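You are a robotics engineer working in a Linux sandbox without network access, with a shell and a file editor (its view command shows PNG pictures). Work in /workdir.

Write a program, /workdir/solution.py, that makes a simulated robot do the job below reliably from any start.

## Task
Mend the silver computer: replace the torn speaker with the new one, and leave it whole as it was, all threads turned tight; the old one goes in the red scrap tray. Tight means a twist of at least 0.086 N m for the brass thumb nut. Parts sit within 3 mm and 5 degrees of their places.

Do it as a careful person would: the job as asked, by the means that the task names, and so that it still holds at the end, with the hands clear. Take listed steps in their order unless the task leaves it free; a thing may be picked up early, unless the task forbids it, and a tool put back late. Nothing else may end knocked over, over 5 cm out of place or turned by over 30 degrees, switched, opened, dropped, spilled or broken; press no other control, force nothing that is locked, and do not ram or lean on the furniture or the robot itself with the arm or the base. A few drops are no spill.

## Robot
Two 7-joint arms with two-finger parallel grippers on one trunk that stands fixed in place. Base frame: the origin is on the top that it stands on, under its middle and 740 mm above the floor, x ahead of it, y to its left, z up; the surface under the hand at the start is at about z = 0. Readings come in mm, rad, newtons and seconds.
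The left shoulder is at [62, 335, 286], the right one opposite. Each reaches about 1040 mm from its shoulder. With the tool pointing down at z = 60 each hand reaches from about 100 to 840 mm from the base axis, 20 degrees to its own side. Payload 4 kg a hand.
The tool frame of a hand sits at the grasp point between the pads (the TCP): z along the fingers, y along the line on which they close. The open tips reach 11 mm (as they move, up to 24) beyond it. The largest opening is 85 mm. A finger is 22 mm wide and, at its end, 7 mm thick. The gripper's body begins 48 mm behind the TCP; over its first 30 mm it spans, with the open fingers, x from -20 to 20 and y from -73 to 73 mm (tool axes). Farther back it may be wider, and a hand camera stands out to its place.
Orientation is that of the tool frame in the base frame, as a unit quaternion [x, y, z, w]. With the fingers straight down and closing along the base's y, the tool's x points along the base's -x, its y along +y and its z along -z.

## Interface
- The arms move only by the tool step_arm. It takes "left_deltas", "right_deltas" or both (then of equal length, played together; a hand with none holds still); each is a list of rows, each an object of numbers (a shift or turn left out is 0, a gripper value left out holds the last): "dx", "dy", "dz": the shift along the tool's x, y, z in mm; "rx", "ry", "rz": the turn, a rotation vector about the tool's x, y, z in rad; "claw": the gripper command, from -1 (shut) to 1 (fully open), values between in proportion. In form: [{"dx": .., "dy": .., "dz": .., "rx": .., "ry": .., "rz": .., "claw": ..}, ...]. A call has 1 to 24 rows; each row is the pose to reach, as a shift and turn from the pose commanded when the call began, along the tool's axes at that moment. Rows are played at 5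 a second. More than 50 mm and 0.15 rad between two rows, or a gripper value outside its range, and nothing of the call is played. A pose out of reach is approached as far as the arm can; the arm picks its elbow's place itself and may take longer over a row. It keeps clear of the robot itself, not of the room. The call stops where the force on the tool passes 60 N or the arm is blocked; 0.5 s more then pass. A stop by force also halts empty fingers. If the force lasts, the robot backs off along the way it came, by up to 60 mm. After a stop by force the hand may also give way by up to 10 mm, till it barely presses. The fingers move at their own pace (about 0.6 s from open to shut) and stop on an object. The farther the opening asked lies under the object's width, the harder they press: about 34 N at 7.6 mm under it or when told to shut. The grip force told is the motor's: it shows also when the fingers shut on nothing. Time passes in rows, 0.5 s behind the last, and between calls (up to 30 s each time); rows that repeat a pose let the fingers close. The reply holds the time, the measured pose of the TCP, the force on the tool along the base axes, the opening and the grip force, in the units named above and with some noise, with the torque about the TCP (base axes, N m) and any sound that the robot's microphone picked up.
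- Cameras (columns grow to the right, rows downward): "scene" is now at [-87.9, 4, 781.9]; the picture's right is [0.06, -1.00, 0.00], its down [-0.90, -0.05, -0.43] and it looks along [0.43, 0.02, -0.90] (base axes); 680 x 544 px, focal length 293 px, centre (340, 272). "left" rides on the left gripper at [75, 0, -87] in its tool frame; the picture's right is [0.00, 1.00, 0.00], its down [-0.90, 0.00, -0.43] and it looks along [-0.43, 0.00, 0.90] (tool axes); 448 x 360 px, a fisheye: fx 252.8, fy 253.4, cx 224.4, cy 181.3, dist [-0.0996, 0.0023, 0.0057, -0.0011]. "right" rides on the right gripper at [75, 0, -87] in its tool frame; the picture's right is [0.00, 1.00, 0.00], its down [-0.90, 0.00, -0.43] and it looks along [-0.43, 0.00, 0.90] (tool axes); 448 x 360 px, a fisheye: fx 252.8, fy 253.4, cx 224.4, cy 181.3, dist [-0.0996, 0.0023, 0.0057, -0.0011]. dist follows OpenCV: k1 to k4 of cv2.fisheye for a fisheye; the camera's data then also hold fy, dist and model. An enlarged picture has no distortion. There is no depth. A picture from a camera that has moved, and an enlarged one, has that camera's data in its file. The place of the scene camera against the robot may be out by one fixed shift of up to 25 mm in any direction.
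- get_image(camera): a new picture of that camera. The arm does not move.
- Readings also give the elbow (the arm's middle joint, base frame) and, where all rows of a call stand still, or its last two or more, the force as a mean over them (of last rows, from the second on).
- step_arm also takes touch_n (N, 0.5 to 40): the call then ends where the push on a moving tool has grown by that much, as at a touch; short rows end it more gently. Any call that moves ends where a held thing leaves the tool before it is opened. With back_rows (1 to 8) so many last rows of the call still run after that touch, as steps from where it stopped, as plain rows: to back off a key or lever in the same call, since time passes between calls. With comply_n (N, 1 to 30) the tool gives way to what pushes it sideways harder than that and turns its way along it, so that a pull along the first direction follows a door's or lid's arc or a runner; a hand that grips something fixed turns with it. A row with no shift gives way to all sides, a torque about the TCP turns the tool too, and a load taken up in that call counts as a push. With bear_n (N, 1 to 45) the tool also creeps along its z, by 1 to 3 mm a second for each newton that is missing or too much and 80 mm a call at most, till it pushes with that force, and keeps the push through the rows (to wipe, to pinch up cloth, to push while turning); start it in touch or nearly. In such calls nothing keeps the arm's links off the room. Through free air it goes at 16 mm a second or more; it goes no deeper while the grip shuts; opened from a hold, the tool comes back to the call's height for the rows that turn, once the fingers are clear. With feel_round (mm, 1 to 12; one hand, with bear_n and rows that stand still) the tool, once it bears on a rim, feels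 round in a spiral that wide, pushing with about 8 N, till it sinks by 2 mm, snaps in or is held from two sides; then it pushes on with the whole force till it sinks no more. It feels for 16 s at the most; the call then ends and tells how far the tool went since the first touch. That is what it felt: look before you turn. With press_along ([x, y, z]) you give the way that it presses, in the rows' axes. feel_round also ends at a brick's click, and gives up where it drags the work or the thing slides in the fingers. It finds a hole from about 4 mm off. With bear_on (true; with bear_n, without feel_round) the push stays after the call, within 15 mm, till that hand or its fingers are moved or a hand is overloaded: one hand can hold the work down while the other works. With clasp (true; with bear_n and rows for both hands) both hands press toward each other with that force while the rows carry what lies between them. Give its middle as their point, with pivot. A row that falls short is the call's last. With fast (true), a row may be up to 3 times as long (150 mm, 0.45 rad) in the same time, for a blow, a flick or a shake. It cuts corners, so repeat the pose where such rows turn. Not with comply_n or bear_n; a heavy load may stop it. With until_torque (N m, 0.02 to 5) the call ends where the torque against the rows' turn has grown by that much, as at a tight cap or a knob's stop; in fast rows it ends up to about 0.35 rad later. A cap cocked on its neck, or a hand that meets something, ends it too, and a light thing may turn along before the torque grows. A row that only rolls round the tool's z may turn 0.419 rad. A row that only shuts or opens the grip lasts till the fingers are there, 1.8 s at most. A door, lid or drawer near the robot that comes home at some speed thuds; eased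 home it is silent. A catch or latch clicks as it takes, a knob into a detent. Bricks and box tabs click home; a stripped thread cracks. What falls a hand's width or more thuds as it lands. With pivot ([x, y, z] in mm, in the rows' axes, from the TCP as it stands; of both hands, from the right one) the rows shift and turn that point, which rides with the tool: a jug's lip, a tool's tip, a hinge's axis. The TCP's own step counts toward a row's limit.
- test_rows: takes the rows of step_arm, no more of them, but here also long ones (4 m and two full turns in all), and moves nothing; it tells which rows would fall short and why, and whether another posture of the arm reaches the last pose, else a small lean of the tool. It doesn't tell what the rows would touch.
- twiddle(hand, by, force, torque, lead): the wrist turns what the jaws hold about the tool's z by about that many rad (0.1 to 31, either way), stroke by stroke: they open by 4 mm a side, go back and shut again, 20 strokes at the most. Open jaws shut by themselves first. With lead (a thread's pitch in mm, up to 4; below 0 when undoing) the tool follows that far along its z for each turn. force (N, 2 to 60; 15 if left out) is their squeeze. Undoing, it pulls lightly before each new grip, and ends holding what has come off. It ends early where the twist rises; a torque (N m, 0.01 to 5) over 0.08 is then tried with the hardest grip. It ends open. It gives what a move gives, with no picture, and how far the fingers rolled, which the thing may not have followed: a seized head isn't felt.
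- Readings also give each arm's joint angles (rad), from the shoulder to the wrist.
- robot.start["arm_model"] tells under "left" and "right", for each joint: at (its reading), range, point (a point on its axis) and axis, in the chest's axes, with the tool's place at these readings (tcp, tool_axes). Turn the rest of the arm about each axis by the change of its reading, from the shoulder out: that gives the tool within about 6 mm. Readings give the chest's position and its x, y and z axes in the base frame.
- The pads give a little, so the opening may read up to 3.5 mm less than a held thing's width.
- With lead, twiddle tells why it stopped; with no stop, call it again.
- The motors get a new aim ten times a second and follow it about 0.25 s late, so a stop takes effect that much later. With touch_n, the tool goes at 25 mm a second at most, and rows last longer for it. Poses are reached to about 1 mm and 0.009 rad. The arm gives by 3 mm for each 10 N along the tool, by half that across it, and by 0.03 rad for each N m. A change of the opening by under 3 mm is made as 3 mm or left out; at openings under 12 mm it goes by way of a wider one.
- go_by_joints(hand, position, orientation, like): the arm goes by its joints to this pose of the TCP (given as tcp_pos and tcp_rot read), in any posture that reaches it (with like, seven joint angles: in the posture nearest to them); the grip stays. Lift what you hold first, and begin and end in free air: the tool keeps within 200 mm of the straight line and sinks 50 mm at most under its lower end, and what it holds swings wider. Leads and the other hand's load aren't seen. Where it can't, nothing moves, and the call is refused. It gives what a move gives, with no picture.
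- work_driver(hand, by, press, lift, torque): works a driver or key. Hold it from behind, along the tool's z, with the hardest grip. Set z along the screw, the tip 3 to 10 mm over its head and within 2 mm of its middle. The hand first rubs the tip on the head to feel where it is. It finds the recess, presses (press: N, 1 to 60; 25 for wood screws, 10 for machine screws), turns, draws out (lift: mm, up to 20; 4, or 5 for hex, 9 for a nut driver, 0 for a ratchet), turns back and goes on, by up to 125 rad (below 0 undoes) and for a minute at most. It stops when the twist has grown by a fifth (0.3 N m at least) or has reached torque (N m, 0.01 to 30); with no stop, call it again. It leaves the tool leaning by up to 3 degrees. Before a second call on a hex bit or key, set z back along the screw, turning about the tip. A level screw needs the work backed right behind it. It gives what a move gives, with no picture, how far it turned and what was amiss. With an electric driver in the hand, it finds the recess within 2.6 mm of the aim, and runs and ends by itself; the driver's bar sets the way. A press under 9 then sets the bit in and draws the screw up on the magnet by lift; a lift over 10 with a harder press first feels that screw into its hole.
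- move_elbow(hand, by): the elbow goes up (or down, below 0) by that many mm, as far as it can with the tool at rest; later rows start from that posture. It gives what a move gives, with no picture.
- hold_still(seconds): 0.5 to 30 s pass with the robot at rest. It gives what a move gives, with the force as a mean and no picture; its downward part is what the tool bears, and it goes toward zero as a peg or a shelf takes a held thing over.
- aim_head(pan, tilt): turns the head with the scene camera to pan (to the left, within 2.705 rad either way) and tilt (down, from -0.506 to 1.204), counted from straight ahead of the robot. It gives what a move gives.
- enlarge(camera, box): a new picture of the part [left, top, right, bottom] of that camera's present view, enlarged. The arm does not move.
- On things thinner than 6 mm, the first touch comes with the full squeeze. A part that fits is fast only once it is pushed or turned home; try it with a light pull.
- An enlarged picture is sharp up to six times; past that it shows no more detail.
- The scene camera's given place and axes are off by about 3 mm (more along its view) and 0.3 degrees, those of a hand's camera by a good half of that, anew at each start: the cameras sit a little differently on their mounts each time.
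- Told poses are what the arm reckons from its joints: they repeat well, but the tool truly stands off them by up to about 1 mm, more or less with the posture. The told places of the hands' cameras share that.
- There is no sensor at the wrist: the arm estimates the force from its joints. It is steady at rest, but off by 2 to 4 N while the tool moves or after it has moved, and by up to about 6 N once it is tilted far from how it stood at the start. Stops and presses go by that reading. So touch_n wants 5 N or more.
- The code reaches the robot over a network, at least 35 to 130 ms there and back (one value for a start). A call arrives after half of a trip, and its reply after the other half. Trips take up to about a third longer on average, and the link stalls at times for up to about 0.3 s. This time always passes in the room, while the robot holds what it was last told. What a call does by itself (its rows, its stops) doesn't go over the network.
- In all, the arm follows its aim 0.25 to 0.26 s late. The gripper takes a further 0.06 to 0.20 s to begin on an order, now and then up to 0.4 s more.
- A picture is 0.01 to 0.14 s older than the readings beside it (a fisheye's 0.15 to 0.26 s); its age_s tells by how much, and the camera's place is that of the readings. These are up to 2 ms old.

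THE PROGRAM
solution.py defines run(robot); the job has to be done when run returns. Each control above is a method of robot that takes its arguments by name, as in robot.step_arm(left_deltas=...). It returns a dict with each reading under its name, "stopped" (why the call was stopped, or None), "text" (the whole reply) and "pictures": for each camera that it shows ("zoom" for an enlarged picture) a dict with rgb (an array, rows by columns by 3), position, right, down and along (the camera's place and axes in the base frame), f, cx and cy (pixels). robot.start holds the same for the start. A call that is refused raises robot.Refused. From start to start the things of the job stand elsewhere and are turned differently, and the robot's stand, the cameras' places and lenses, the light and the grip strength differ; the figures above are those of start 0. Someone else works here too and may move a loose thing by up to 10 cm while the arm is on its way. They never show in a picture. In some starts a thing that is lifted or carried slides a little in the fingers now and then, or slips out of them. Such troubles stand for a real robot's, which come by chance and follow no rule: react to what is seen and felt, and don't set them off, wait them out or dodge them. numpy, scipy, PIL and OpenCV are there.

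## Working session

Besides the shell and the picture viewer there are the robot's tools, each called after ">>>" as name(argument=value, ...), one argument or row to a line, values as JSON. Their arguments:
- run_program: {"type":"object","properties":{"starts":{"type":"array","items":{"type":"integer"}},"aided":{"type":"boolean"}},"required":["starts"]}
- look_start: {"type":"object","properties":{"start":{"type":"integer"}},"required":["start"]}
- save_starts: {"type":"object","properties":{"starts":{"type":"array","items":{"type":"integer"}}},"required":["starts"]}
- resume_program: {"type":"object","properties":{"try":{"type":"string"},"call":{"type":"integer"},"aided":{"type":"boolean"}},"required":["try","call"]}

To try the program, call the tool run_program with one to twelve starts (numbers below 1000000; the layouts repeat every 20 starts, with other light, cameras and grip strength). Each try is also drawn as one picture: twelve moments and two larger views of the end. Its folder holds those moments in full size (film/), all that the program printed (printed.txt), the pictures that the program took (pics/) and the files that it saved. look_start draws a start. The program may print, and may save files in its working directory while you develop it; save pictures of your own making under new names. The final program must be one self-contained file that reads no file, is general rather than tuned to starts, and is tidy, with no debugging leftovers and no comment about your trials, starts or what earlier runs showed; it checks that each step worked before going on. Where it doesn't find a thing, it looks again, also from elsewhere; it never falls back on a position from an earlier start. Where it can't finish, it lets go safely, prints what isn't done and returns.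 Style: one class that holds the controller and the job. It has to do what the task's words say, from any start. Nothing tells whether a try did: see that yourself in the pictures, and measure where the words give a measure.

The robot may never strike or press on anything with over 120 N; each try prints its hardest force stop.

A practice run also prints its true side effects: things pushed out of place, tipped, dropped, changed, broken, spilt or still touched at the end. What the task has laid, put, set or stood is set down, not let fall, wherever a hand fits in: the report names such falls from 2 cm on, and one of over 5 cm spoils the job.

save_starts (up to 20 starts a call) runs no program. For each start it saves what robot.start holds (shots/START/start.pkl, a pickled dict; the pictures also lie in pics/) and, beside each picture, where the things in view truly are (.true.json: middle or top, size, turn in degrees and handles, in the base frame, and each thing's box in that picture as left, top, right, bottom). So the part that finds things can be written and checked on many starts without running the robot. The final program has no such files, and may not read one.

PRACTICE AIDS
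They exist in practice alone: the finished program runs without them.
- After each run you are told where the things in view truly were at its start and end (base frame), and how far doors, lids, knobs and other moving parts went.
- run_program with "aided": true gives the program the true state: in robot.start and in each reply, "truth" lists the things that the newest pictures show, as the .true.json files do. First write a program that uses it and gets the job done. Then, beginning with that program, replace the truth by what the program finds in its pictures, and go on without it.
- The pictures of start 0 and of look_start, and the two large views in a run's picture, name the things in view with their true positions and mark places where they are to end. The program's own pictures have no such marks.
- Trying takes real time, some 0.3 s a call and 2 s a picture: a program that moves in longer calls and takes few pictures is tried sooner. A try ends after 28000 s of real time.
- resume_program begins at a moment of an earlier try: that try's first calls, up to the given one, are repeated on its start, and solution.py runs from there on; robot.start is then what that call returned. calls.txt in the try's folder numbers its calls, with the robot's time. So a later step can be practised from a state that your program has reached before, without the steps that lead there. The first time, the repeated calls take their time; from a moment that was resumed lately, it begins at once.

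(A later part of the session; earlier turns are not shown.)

View /workdir/pics/m1.png

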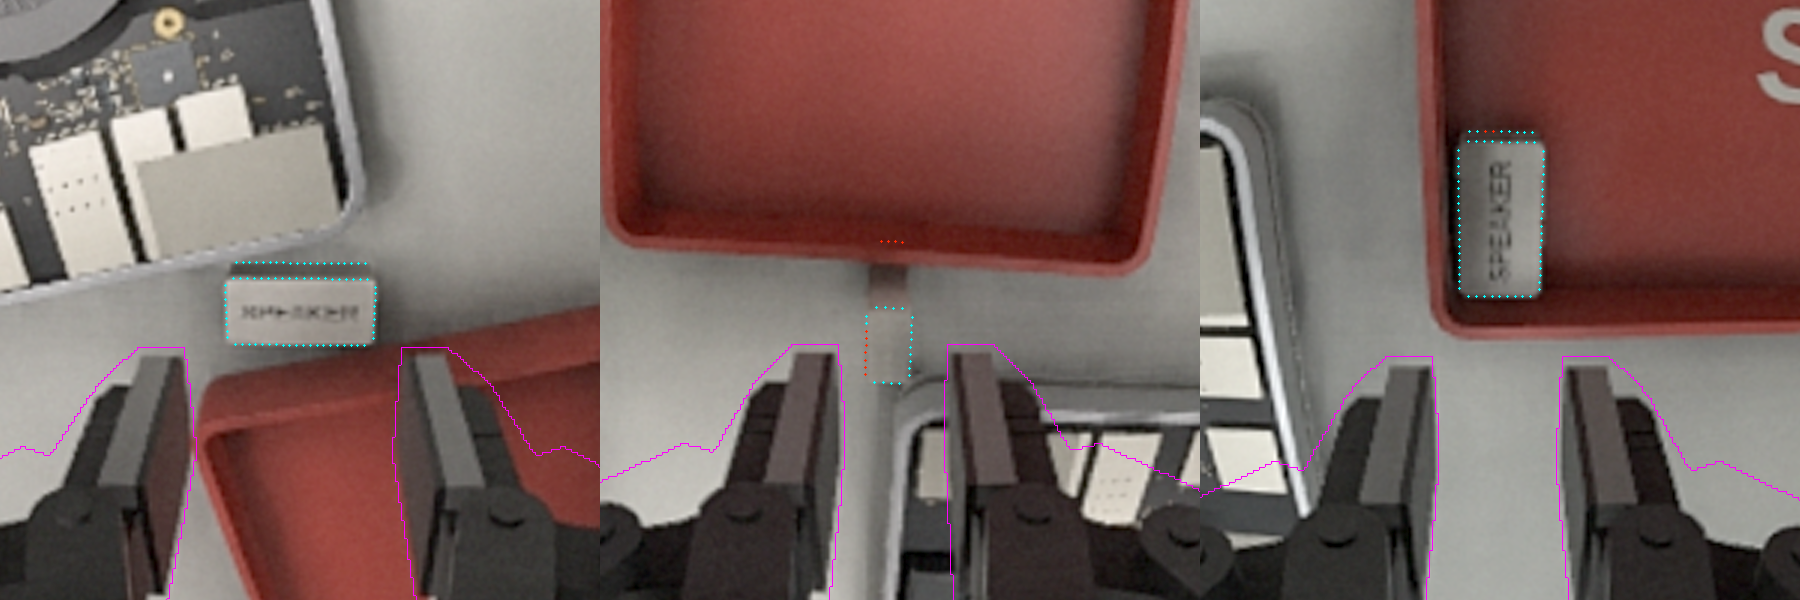

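```bash
cd /workdir; ls; wc -l src/*; cat src/a_head.py src/b_geo.py
```

```text
dev
old
pics
runs
shots
solution.py
src
start0
   13 src/a_head.py
  109 src/b_geo.py
  189 src/c_things.py
  223 src/d_vis.py
  761 src/e_job.py
 1295 total
"""Replaces the torn speaker of the silver computer with the new one.

Every thing is known by its edges and is found by fitting them to the pictures of a hand camera.
Lengths are in mm, poses are 4 x 4 matrices in the base frame, and turns are in degrees unless
they go to the robot.
"""
import re
from types import SimpleNamespace

import cv2
import numpy as np
from scipy.spatial.transform import Rotation

# ---------------------------------------------------------------- poses


def frame(x=0.0, y=0.0, z=0.0, yaw=0.0):
    """The pose of a level thing."""
    return rigid((x, y, z), (0, 0, np.radians(yaw)))


def rigid(shift, turn=(0, 0, 0)):
    """The pose made of a shift and a rotation vector."""
    pose = np.eye(4)
    pose[:3, :3] = Rotation.from_rotvec(turn).as_matrix()
    pose[:3, 3] = shift
    return pose


def turn_of(pose):
    return Rotation.from_matrix(pose[:3, :3]).as_rotvec()


def yaw_of(pose):
    """The turn about the vertical; the y axis tells it for a level thing and for the tool alike."""
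    return np.degrees(np.arctan2(-pose[0, 1], pose[1, 1]))


def tilt_of(pose):
    return np.degrees(np.arccos(min(1.0, abs(pose[2, 2]))))


def wrap(angle, period=360.0):
    return (angle + period / 2) % period - period / 2


def carry(pose, points):
    return np.asarray(points, float) @ pose[:3, :3].T + pose[:3, 3]


def raised(pose, by):
    return frame(z=by) @ pose


def at_height(pose, z):
    return raised(pose, z - pose[2, 3])


def levelled(pose, z):
    return frame(pose[0, 3], pose[1, 3], z, yaw_of(pose))


def apart(a, b):
    """The level distance between two poses."""
    return np.linalg.norm(a[:2, 3] - b[:2, 3])


def unit(vectors):
    return vectors / np.linalg.norm(vectors, axis=-1, keepdims=True)


def tip(opening):
    """How far the fingertips reach beyond the TCP: they swing outward on links as they shut."""
    return np.sqrt(57.15 ** 2 - (opening / 2 - 5) ** 2) - 32.6


inv = np.linalg.inv
DOWN = np.diag([-1.0, 1.0, -1.0, 1.0])

# ---------------------------------------------------------------- shapes
# A shape is an array of edge samples: x, y, top, foot, the outward normal's x and y, and shade.
# Each sample is a bit of an upright wall. What outlines it is its foot while it faces the camera
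# and its top while it faces away; a mark on a flat face has both at one height.

DARK, LIGHT, EITHER = 1, -1, 0


def wall(x0, y0, x1, y1, top, foot, shade=EITHER, pitch=2.0):
    """A straight edge with the thing on its left."""
    start, run = np.array([x0, y0], float), np.array([x1 - x0, y1 - y0], float)
    count = max(1, round(np.linalg.norm(run) / pitch))
    normal = unit(np.array([run[1], -run[0]]))
    return np.array([[*(start + run * (i + 0.5) / count), top, foot, *normal, shade] for i in range(count)])


def ring(x, y, radius, top, foot, shade=EITHER, pitch=1.5, arc=(0, 360)):
    """A round edge; a hole has a radius below zero."""
    count = max(3, round(abs(radius) * np.radians(arc[1] - arc[0]) / pitch))
    angles = np.radians(arc[0] + (arc[1] - arc[0]) * (np.arange(count) + 0.5) / count)
    return np.array([[x + abs(radius) * c, y + abs(radius) * s, top, foot, np.sign(radius) * c, np.sign(radius) * s,
                      shade] for c, s in zip(np.cos(angles), np.sin(angles))])


def block(x0, y0, x1, y1, top, foot, shade=EITHER, corner=1.0, pitch=2.0):
    """The four sides of a box, without its corners."""
    return np.vstack([wall(*ends, top, foot, shade, pitch) for ends in (
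        (x0 + corner, y0, x1 - corner, y0), (x1, y0 + corner, x1, y1 - corner),
        (x1 - corner, y1, x0 + corner, y1), (x0, y1 - corner, x0, y0 + corner))])


def shifted(shape, by):
    return shape + [by[0], by[1], by[2], by[2], 0, 0, 0]


def size_of(shape):
    return np.abs(shape[:, :2]).max()


def corners_of(shape):
    return np.vstack([shape[:, :3], shape[:, [0, 1, 3]]])
```

```bash
cd /workdir; cat src/c_things.py
```

```text
# ---------------------------------------------------------------- the things
# The computer's frame lies on the bench under the middle between its two studs, with x toward its
# main board. A part's frame lies under its middle, with the computer's axes when it is in its seat.


def edges(*walls, shade=EITHER):
    return np.vstack([wall(*row, shade) for row in walls])


CASE = np.vstack([
    edges((62, 94, 62, 14, 14.4, 14.4), (62, 10, 62, -76, 17.5, 14.2), (61.9, -83, 61.9, -109, 14.7, 14.7),
          (-53, 87, 50, 86.9, 24, 14.3), (53.5, 91, 53.5, 130, 23.5, 14.9), shade=DARK),
    edges((-61.7, 130, -61.8, -109, 24.3, 8.5), (-48, -121.5, 55, -121.5, 24.9, 8),
          (-15.1, -36.4, -15.1, -67.4, 18.9, 18.4), (45, -67.4, 45, -36.4, 18.9, 13.6)),
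    edges((37, 44.9, 51, 44.9, 25.5, 25.5), (51, 60.9, 37, 60.9, 25.5, 25.5), (52, 46, 52, 60, 25.5, 25.5),
          shade=LIGHT),
    ring(-48, 0, 4, 24.8, 24.8, LIGHT), ring(48, 0, 4, 24.8, 24.8, LIGHT)])
SPEAKER = shifted(np.vstack([
    edges((28.1, 77.6, 20.7, 74.3, 24.7, 17), (20.5, 70.7, 23, 60.7, 24.7, 18.1), (23.3, 57.6, 25.4, 20.6, 24.8, 18.1),
          (21.7, 16.2, -24.2, 20.1, 24.8, 17.2), (-34.5, 9.6, -34.5, -3.4, 25.2, 16.7),
          (-24.3, -18, -9.2, -20, 23.7, 21.1), (-4.8, -24.4, -5, -87.4, 24, 19.8), (-2.3, -106.7, 17.7, -109.5, 24, 22),
          (21.9, -92.4, 22.8, -76.4, 24.1, 21.3), (24.9, -72.3, 34.8, -73.4, 23.9, 21.3),
          (37.6, -70.4, 37.6, -50.4, 24, 20), (34.4, -7.4, 34.5, 5.6, 25.1, 17.5), (33.9, 14.6, 32.4, 40.6, 25.2, 19.5),
          (32, 43.6, 29.9, 74.6, 25.4, 19.1), shade=DARK),
    ring(14.1, -41.3, 15.2, 24.9, 24.9, LIGHT, 3), ring(14.1, -41.3, 11.6, 24.9, 24.9, DARK, 3),
    block(-30.2, 7.9, -2.2, 17, 25.4, 25.4, LIGHT)]), (-1.7, 16, -15))
SLOTS = 9.3 * np.arange(8) - 32.55
GUARD = np.vstack([block(-28.4, -40.85, 28.4, 40.85, 11.5, 9.3, corner=3)]
                  + [wall(-17 * side, y + 3.45 * side, 17 * side, y + 3.45 * side, 11.5, 9.3, pitch=5)
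                     for y in SLOTS for side in (-1, 1)])
NUT = np.vstack([ring(0, 0, 7.55, 9, 0), ring(0, 0, 7.5, 9, 9), ring(0, 0, -2.3, 9, 9)])
TOPPLED_NUT = np.vstack(
    [wall(7.4 * side, -3.5 * side, 7.4 * side, 3.5 * side, 9.5, 5.5, pitch=0.8) for side in (-1, 1)]
    + [(7.5 * np.sin(angle), 4.5 * side, 7.5 + 7.5 * np.cos(angle), 7.5 - 7.5 * np.cos(angle), 0, side, EITHER)
       for angle in np.linspace(-0.9, 0.9, 13) for side in (-1, 1)])
BRACKET = np.vstack([piece for side in (-1, 1) for piece in (
    wall(24 * side, -6.4 * side, 40 * side, -6.4 * side, 2.4, 1.5),
    wall(40 * side, 6.4 * side, 24 * side, 6.4 * side, 2.4, 1.5),
    wall(20 * side, 6.25 * side, -20 * side, 6.25 * side, 8.2, 1.5),
    ring(48 * side, 0, 6.9, 2.9, 0.1, arc=(-30 - 90 * side, 210 - 90 * side)), ring(48 * side, 0, -2.5, 2.9, 2.9))])
TRAY = block(-55, -115, 55, 115, 19.5, 1.5, LIGHT, corner=10, pitch=4)

# Edges that are not looked for, but stand in the way of the fingers.
TRAY_LINING = block(-52, -112, 52, 112, 19.5, 4)
RIM_AND_BOARD = np.vstack([block(-62, -122, 178, 240, 25, 8), block(-70, -401, 270, 250, 8, 0)])

# A tint weighs the logarithms of red, green and blue, taken against the picture's white, and adds a constant.
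# A thing shows it at its spots.
RED, GREEN, BRASS, PALE = (1, -0.5, -0.5, 0), (-0.5, 1, -0.5, 0), (0, 1, -1, 0), (0.33, 0.33, 0.33, 0.43)

# A slack tells how far a fit may leave the pose it began at, along and about the thing's own axes.
LYING = (4, 4, 0.3, 0.002, 0.002, 0.06)
SHOWN = (3, 3, 3.0, 0.002, 0.002, 0.03)
LEFT = (2, 2, 1.0, 0.02, 0.02, 0.04)
FALLEN = (5, 5, 4.0, 0.1, 0.1, 0.1)

BOARD = 8.0
TRAY_FLOOR = 12.0
PITCH = 0.7
THREAD = 4.4
TIGHT = 0.14


def grid(xs, ys, z):
    return [(x, y, z) for x in xs for y in ys]


def pitched(angle):
    """A lean of the tool about the line of its grip; above zero, its camera goes up."""
    return rigid((0, 0, 0), (0, np.radians(angle), 0))


def make_hold(x, y, tips, yaw, width, opening=None, pitch=0):
    """A way to take a part: the fingertips' place and the tool's turn in its frame, and its width there."""
    pose = frame(x, y, tips, yaw) @ DOWN @ pitched(pitch) @ frame(z=-tip(width))
    return SimpleNamespace(pose=pose, width=width, opening=opening or width + 11)


def crowding(hold, tool, obstacles):
    """How many of these points the fingers would meet as they go down to a pose and shut."""
    x, y, z = carry(inv(tool), obstacles).T
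    depth = tip(hold.width) - z
    between = (np.abs(y) > hold.width / 2 - 1) & (np.abs(y) < hold.opening / 2 + 8 + 0.3 * depth)
    return np.sum(between & (np.abs(x) < 12) & (depth > 0.5))


def way_out(part, obstacles):
    """The shortest free, straight shift that brings a part to where there is room to take it, if there is one."""
    def overlap(pose):
        points = carry(inv(pose), obstacles)
        inside = np.abs(points[:, :2]) < np.abs(part.shape[:, :2]).max(axis=0) - 1.5
        return np.sum(inside.all(axis=1) & (points[:, 2] > 2))

    ways = [frame(yaw=yaw)[:2, 0] for yaw in np.arange(0, 360, 22.5)]
    for length in range(3, 120, 3):
        ways = [way for way in ways if overlap(frame(*length * way) @ part.pose) <= overlap(part.pose)]
        for way in ways:
            if not all(crowding(hold, frame(*length * way) @ part.pose @ hold.pose, obstacles) for hold in part.holds):
                return (length + 6) * way


def make_stance(body, spin, spots, holds=(), face=()):
    """How a thing looks and may be taken when it lies on one of its sides.

    Spin is half the turn after which it looks the same. The first hold is the one for its next step:
    into its seat, or over onto its next side. The edges of its face show only from above.
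    """
    return dict(body=body, shape=np.vstack([body, *face]), spin=spin, spots=spots,
                holds=[make_hold(*hold) for hold in holds])


def make_thing(name, tint=None, least=0.55, **stances):
    """Least is how well a picture of it must match. Its anchor is where it was last known to be for sure."""
    thing = SimpleNamespace(name=name, tint=tint, least=least, stances=stances, slack=LYING,
                            pose=None, lost=True, anchor=None, missed=[])
    set_stance(thing, 'upright')
    return thing


def misses_at(thing, pose):
    """How often the fingers have reached in vain for a thing that seemed to lie about there."""
    return sum(stance == thing.stance and apart(pose, place) < 20 for stance, place in thing.missed)


def doubt(thing, pose):
    """What speaks against a lost thing lying at a pose."""
    if not thing.lost or thing.anchor is None:
        return 0
    return 0.001 * apart(pose, thing.anchor) + 0.04 * misses_at(thing, pose)


def set_stance(thing, stance):
    vars(thing).update(thing.stances[stance], stance=stance)


def make_part(name, seat, park, proud, **looks):
    """Seat and park, where it waits, are in the computer's frame.

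    Proud is how far above its seat the part may come to rest before it is pushed or turned home.
    """
    part = make_thing(name, **looks)
    vars(part).update(seat=frame(*seat), park=frame(*park), proud=proud, seated=True, hold=None, held=None,
                      fallen=False, tried=False)
    return part


def make_speaker(name, tint, park):
    holds = [(14.1, -43, 6.5, -90.5, 43, 53), (14.1, -43, 4, -90.5, 43), (-1.7, 17, 4, -90, 69),
             (26, 58, 4, -85, 10), (6.5, -78, 6, -90, 27)]
    return make_part(name, (1.7, -16, 15), park, 1.5, tint=tint,
                     upright=make_stance(SPEAKER, 180, grid((-28, -18, -8), (26, 31), 10.4), holds))


def make_bracket():
    holds = [(x, 0, tips, -180, 12.8, 24) for x, tips in ((0, 2.3), (-14, 2.3), (14, 2.3), (-34, 0.5), (34, 0.5))]
    return make_part('bracket', (0, 0, 25.3), (295, -483), 1.5, tint=PALE,
                     upright=make_stance(BRACKET, 90, grid((-16, -8, 0, 8, 16), (-3, 3), 8.2), holds))


def make_nut(name, x, park):
    holds = [(0, 0, 1.7, -90, 14.5, 24)] + [(0, 0, 3, yaw, 14.5, 20) for yaw in (-180, -90, -135, -45)]
    side_holds = [(0, 4, 2, -90, 14.5, 24), (0, 0, 6, -180, 9, 16), (0, 0, 3.5, -90, 14.5, 20)]
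    spots = grid((-3.5, 3.5), (-3.5, 3.5), 9)
    return make_part(name, (x, 0, 28), park, 5.9, tint=BRASS, upright=make_stance(NUT, 0, spots, holds),
                     upturned=make_stance(NUT, 0, spots, [(0, -2, 3.9, -90, 14.5, 24, -17)] + holds),
                     toppled=make_stance(TOPPLED_NUT, 90, grid((-3, 3), (-2, 2), 14.4), side_holds))


def make_guard():
    holds = [(0, y, tips, -90, 56.8, opening)
             for y, tips, opening in ((20.2, 6.3, 69), (0, 7, 66), (-25, 7, 66), (28, 8, 64))]
    return make_part('guard', (15, -68.7, 17), (335, -410), 2.8, tint=GREEN,
                     upright=make_stance(GUARD, 90, grid((-25, 25), (-28, 0, 28), 11.5), holds))


def make_link():
    def lying(x, y, top, holds):
        spots = grid(np.linspace(-0.8, 0.8, 5) * x, (-0.63 * y, 0.63 * y), top)
        return make_stance(block(-x, -y, x, y, top, 0, pitch=1.5), 90, spots, holds,
                           [block(-x, -y, x, y, top, top, LIGHT, pitch=1.5)])

    holds = [(0, 0, 2, -90, 31.6, 42), (0, 0, 2.5, -180, 15.8), (9, 0, 2.5, -180, 15.8, 22),
             (-9, 0, 2.5, -180, 15.8, 22), (0, 0, 3, -90, 31.6, 37)]
    return make_part('link', (36, 52.85, 25.7), (255, -432), 2.6, tint=PALE, least=0.62,
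                     upright=lying(15.8, 7.9, 8.2, holds),
                     upturned=lying(15.8, 7.9, 8.2, [(0, 0, 3.9, -90, 31.6, 42, -17)] + holds),
                     toppled=lying(15.8, 4.1, 15.8, [(0, 4, 7, -90, 31.6, 42), (0, 0, 8, -180, 8.2, 16)]),
                     upended=lying(7.9, 4.1, 31.6, [(0, 4, 7, -90, 15.8), (0, 0, 10, -180, 8.2),
                                                    (0, 0, 18, -90, 15.8)]))
```

```bash
cd /workdir; cat src/d_vis.py
```

```text
# ---------------------------------------------------------------- seeing


def camera_of(picture):
    """The told pose of a picture's camera."""
    pose = np.eye(4)
    axes = np.column_stack([picture['right'], picture['down'], picture['along']])
    pose[:3, :3] = Rotation.from_matrix(axes).as_matrix()
    pose[:3, 3] = picture['position']
    return pose


def make_view(picture, camera, tool=None, opening=None):
    """A picture with its camera's pose; where the fingers are in it, it is marked as hidden."""
    pixels = cv2.GaussianBlur(picture['rgb'].astype(np.float32), (0, 0), 0.7)
    view = SimpleNamespace(picture=picture, pixels=pixels, camera=camera, tool=tool, white=np.percentile(pixels, 90),
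                           hidden=np.zeros(pixels.shape[:2], np.uint8))
    if tool is not None:
        end, half = tip(opening), opening / 2
        for side in (-1, 1):
            pad = [(11, half - 0.3, end), (11, half + 7.5, end), (11, half - 0.3, end - 38), (11, half + 12, end - 12),
                   (11, half + 16, end - 38)]
            links = [(17, half + 3, end - 42), (14, half + 18, end - 33), (14, 70, -52), (20, min(half + 3, 13), -70)]
            for limb in (pad, links):
                hide(view, carry(tool, [(x * front, y * side, z) for x, y, z in limb for front in (-1, 1)]))
        hide(view, carry(tool, [(x, y, z) for x in (-20, 20) for y in (-40, 40) for z in (-48, -70)]))
    return view


def tint_of(view, colours, tint):
    return np.log(colours / np.float32(view.white) + 0.12) @ np.float32(tint[:3]) + tint[3]


def in_tint(view, tint):
    """The same view, in which only what has a tint is bright."""
    pixels = np.clip(tint_of(view, view.pixels, tint), 0.15, 0.55) * 400
    return SimpleNamespace(**{**vars(view), 'pixels': np.dstack([pixels] * 3)})


def hide(view, points):
    """Marks what lies behind the convex body around these points as hidden."""
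    between = np.linspace(0, 1, 4)[:, None, None, None]
    sparse = points[::max(1, len(points) // 12)]
    points = np.vstack([points, (between * sparse[:, None] + (1 - between) * sparse[None]).reshape(-1, 3)])
    outline = cv2.convexHull(np.round(np.clip(project(view, points), -5000, 5000)).astype(np.int32))
    cv2.fillConvexPoly(view.hidden, outline, 1)


def project(view, points):
    """The columns and rows at which points of the base frame show."""
    local = (np.asarray(points, float) - view.camera[:3, 3]) @ view.camera[:3, :3]
    lens, across = view.picture, np.hypot(local[..., 0], local[..., 1]) + 1e-9
    if 'dist' in lens:
        angle = np.minimum(np.arctan2(across, local[..., 2]), 1.7)
        scale = angle * np.polyval([*lens['dist'][::-1], 1], angle ** 2) / across
    else:
        scale = 1 / np.maximum(local[..., 2], 1.0)
    focal = [lens['f'], lens.get('fy', lens['f'])]
    return local[..., :2] * scale[..., None] * focal + [lens['cx'] - 0.5, lens['cy'] - 0.5]


def sample(view, points, pixels=None):
    """The colours at a two-dimensional array of points, and whether each point can be seen."""
    places = project(view, points).astype(np.float32)
    colours = cv2.remap(view.pixels if pixels is None else pixels, places, None, cv2.INTER_LINEAR,
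                        borderMode=cv2.BORDER_REPLICATE)
    return colours, cv2.remap(view.hidden, places, None, cv2.INTER_NEAREST, borderValue=1) == 0


def pixel_size(view, point):
    """The width in mm that a pixel covers at a point."""
    step = project(view, point + view.camera[:3, 0]) - project(view, point)
    return 1 / np.maximum(np.linalg.norm(step, axis=-1), 1e-3)


def outline_of(view, shape, pose):
    """The points of a shape that outline it for this camera, and their normals."""
    normals = np.column_stack([shape[:, 4:6], np.zeros(len(shape))]) @ pose[:3, :3].T
    tops, feet = carry(pose, shape[:, :3]), carry(pose, shape[:, [0, 1, 3]])
    facing = np.sum((view.camera[:3, 3] - tops) * normals, axis=1) > 0
    return np.where(facing[:, None], feet, tops), normals


def edge_directions(view, centre, z, half, step):
    """A level map of the edges around a centre: twice their normal's angle, as a complex number."""
    fine = step / 2
    line = np.arange(-2 * half, 2 * half + 1) * fine
    x, y = np.meshgrid(centre[0] + line, centre[1] + line, indexing='ij')
    blur = 0.5 * fine / pixel_size(view, np.array([centre[0], centre[1], z]))
    pixels = cv2.GaussianBlur(view.pixels, (0, 0), min(blur, 6)) if blur > 0.7 else view.pixels
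    colours, seen = sample(view, np.dstack([x, y, np.full_like(x, z)]), pixels)
    colours = np.log(colours + 25)
    slope = (cv2.Sobel(colours, -1, 0, 1) + 1j * cv2.Sobel(colours, -1, 1, 0)) / 8
    square = slope ** 2 * cv2.erode(seen.astype(np.uint8), np.ones((3, 3)))[..., None]
    real, imag, power = (cv2.GaussianBlur(part.sum(axis=2), (0, 0), 1.0)[::2, ::2]
                         for part in (square.real, square.imag, np.abs(square)))
    return (real + 1j * imag) / (power + 0.003)


def tint_at(view, tint, points):
    """How strongly a two-dimensional array of points shows a tint; unseen points count as not at all."""
    colours, seen = sample(view, points)
    return tint_of(view, colours, tint) * seen


def has_tint(view, thing, pose):
    """Whether a thing's spots that are in sight show its tint: a pale thing nearly all, another a third."""
    if thing.tint is None:
        return True
    tints = tint_at(view, thing.tint, carry(pose, thing.spots)[None])
    return np.sum(tints > 0.15) >= max(1, (0.8 if thing.tint is PALE else 0.3) * np.count_nonzero(tints))


def search(view, thing, around, reach, turn, step, count):
    """The poses within a reach and a turn of a given one at which a thing matches the picture best."""
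    shape = thing.shape[::max(1, len(thing.shape) // 110)]
    centre = around[:3, 3]
    radii = np.hypot(shape[:, 0], shape[:, 1])
    span = int(np.ceil(reach / step))
    half, width = span + int(radii.max() / step) + 12, 2 * span + 1
    turns = int(np.ceil(np.radians(turn) * np.sqrt(np.mean(radii ** 2)) / step))
    maps, best, best_yaw = {}, np.full((width, width), -1.0), np.zeros((width, width))
    if thing.tint is not None:
        line = np.arange(-half, half + 1) * step
        level = np.dstack(np.broadcast_arrays(line[:, None], line, thing.spots[0][2])) + centre
        tinted = np.clip(cv2.dilate(tint_at(view, thing.tint, level), np.ones((3, 3))) / 0.2, 0.3, 1)
    for yaw in np.linspace(-turn, turn, 2 * turns + 1):
        points, normals = outline_of(view, shape, around @ frame(yaw=yaw))
        cells = np.round((points[:, :2] - centre[:2]) / step).astype(int) + half - span
        phases = (unit(normals[:, :2]) @ [1, -1j]).astype(np.complex64) ** 2
        total = np.zeros((width, width), np.complex64)
        for (i, j), layer, phase in zip(cells, np.round(points[:, 2] / (2 * step)), phases):
            if layer not in maps:
                maps[layer] = edge_directions(view, centre, 2 * step * layer, half, step)
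            total += phase * maps[layer][i:i + width, j:j + width]
        if thing.tint is not None:
            cells = np.round((carry(around @ frame(yaw=yaw), thing.spots) - centre)[:, :2] / step).astype(int)
            total *= np.mean([tinted[i:i + width, j:j + width] for i, j in cells + half - span], axis=0)
        better = total.real / len(shape) > best
        best[better], best_yaw[better] = total.real[better] / len(shape), yaw
    peaks = np.argwhere(best >= cv2.dilate(best, np.ones((5, 5))))
    peaks = sorted(peaks, key=lambda cell: -best[tuple(cell)])[:count]
    return [frame(*((cell - span) * step)) @ around @ frame(yaw=best_yaw[tuple(cell)]) for cell in peaks]


def measure(view, shape, pose, reach):
    """For each sample in sight: how far across the line of sight the picture's edge lies from it."""
    points, normals = outline_of(view, shape, pose)
    tangents = np.cross(pose[:3, 2], normals)
    across = unit(np.cross(points - view.camera[:3, 3], tangents))
    across *= np.sign(np.sum(across * normals, axis=1))[:, None]
    sizes = pixel_size(view, points)
    in_sight = sample(view, points[None])[1][0]
    step = max(0.06, 0.5 * np.median(sizes[in_sight])) if in_sight.any() else 1.0
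    half = max(3, int(np.ceil(reach / step)))
    offsets = np.arange(-half - 3, half + 4) * step
    lines = points[:, None] + offsets[:, None] * across[:, None]
    colours = sum(sample(view, lines + along * step * tangents[:, None])[0] for along in (-3, 0, 3)) / 3
    slope = colours[:, 4:] - colours[:, :-4]
    strength = np.linalg.norm(slope, axis=2)
    left, middle, right = strength[:, :-2], strength[:, 1:-1], strength[:, 2:]
    contrast = middle / (colours[:, 3:-3].mean(axis=2) + 30)
    right_way = slope[:, 1:-1].sum(axis=2) * shape[:, 6:7] >= 0
    peak = (middle >= left) & (middle > right) & (contrast > 0.06) & right_way
    merit = peak * contrast / (contrast + 0.25) * np.exp(-(offsets[3:-3] / (half * step)) ** 2)
    pick = np.arange(len(shape)), merit.argmax(axis=1)
    curve = np.minimum(left[pick] - 2 * middle[pick] + right[pick], -1e-6)
    gap = offsets[3:-3][pick[1]] + step * np.clip((left[pick] - right[pick]) / (2 * curve), -0.5, 0.5)
    return SimpleNamespace(points=points, across=across, gap=gap, in_sight=in_sight,
                           found=in_sight & (merit[pick] > 0), noise=0.1 + 0.35 * sizes)


def motion_terms(edges, pose):
    """How the gaps that were found close with a shift and a turn along the axes of a pose."""
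    across = edges.across[edges.found] @ pose[:3, :3]
    arms = (edges.points[edges.found] - pose[:3, 3]) @ pose[:3, :3]
    return np.hstack([across, np.cross(arms, across)])


def solve(terms, gaps, noise, drift, slack, reach):
    """The robust least-squares step; drift is how far the unknowns have left what was expected."""
    step, prior = np.zeros(terms.shape[1]), 1 / np.asarray(slack, float) ** 2
    for width in (reach, reach / 2, reach / 4, reach / 4):
        misfit = (gaps - terms @ step) / (noise + width)
        weights = min(1, 40 / max(1, len(gaps))) / (noise * (1 + misfit ** 2)) ** 2
        step = np.linalg.solve(terms.T * weights @ terms + np.diag(prior), terms.T * weights @ gaps - prior * drift)
    return step


def joined(measured, name):
    return np.concatenate([getattr(edges, name)[edges.found] for edges in measured])


def refine(views, shape, pose, slack, reach=1.6):
    """Fits a shape to the pictures, within a slack along and about each of its own axes.

    Gives the pose, the share of the shape that is in sight, and the share of that which matches:
    in all, and among the edges of the direction that matches worst.
    """
    drift = np.zeros(6)
    for width in (reach, reach, reach / 2, 0.6, 0.5):
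        measured = [measure(view, shape, pose, width) for view in views]
        terms = np.vstack([motion_terms(edges, pose) for edges in measured])
        step = solve(terms, joined(measured, 'gap'), joined(measured, 'noise'), drift, slack, width)
        pose, drift = pose @ rigid(step[:3], step[3:]), drift + step
    close = np.abs(joined(measured, 'gap') - terms @ step) < 0.1 + 1.5 * joined(measured, 'noise')
    matched = np.vstack([shape[edges.found, 4:6] for edges in measured])[close]
    shown = np.vstack([shape[edges.in_sight, 4:6] for edges in measured])
    shares = np.linalg.solve(shown.T @ shown + 2 * np.eye(2), matched.T @ matched + np.eye(2))
    return SimpleNamespace(pose=pose, seen=max(edges.in_sight.mean() for edges in measured),
                           match=len(matched) / max(1, len(shown)), worst=np.linalg.eigvals(shares).real.min())


def look_alikes(view, shape, pose):
    """Poses at other heights and tilts, in which a shape looks about the same to this camera."""
    poses = []
    for tilt in ((0, 0, 0), (0.2, 0, 0), (-0.2, 0, 0), (0, 0.2, 0), (0, -0.2, 0)):
        fit = refine([view], shape, pose @ rigid((0, 0, 0), tilt), (5, 5, 8, 0.03, 0.03, 0.1), 4.0)
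        ray = fit.pose[:3, 3] - view.camera[:3, 3]
        if fit.match > 0.45:
            poses += [frame(*(ray / ray[2] * (z - fit.pose[2, 3]))) @ fit.pose for z in range(0, 40, 5)]
    return poses
```

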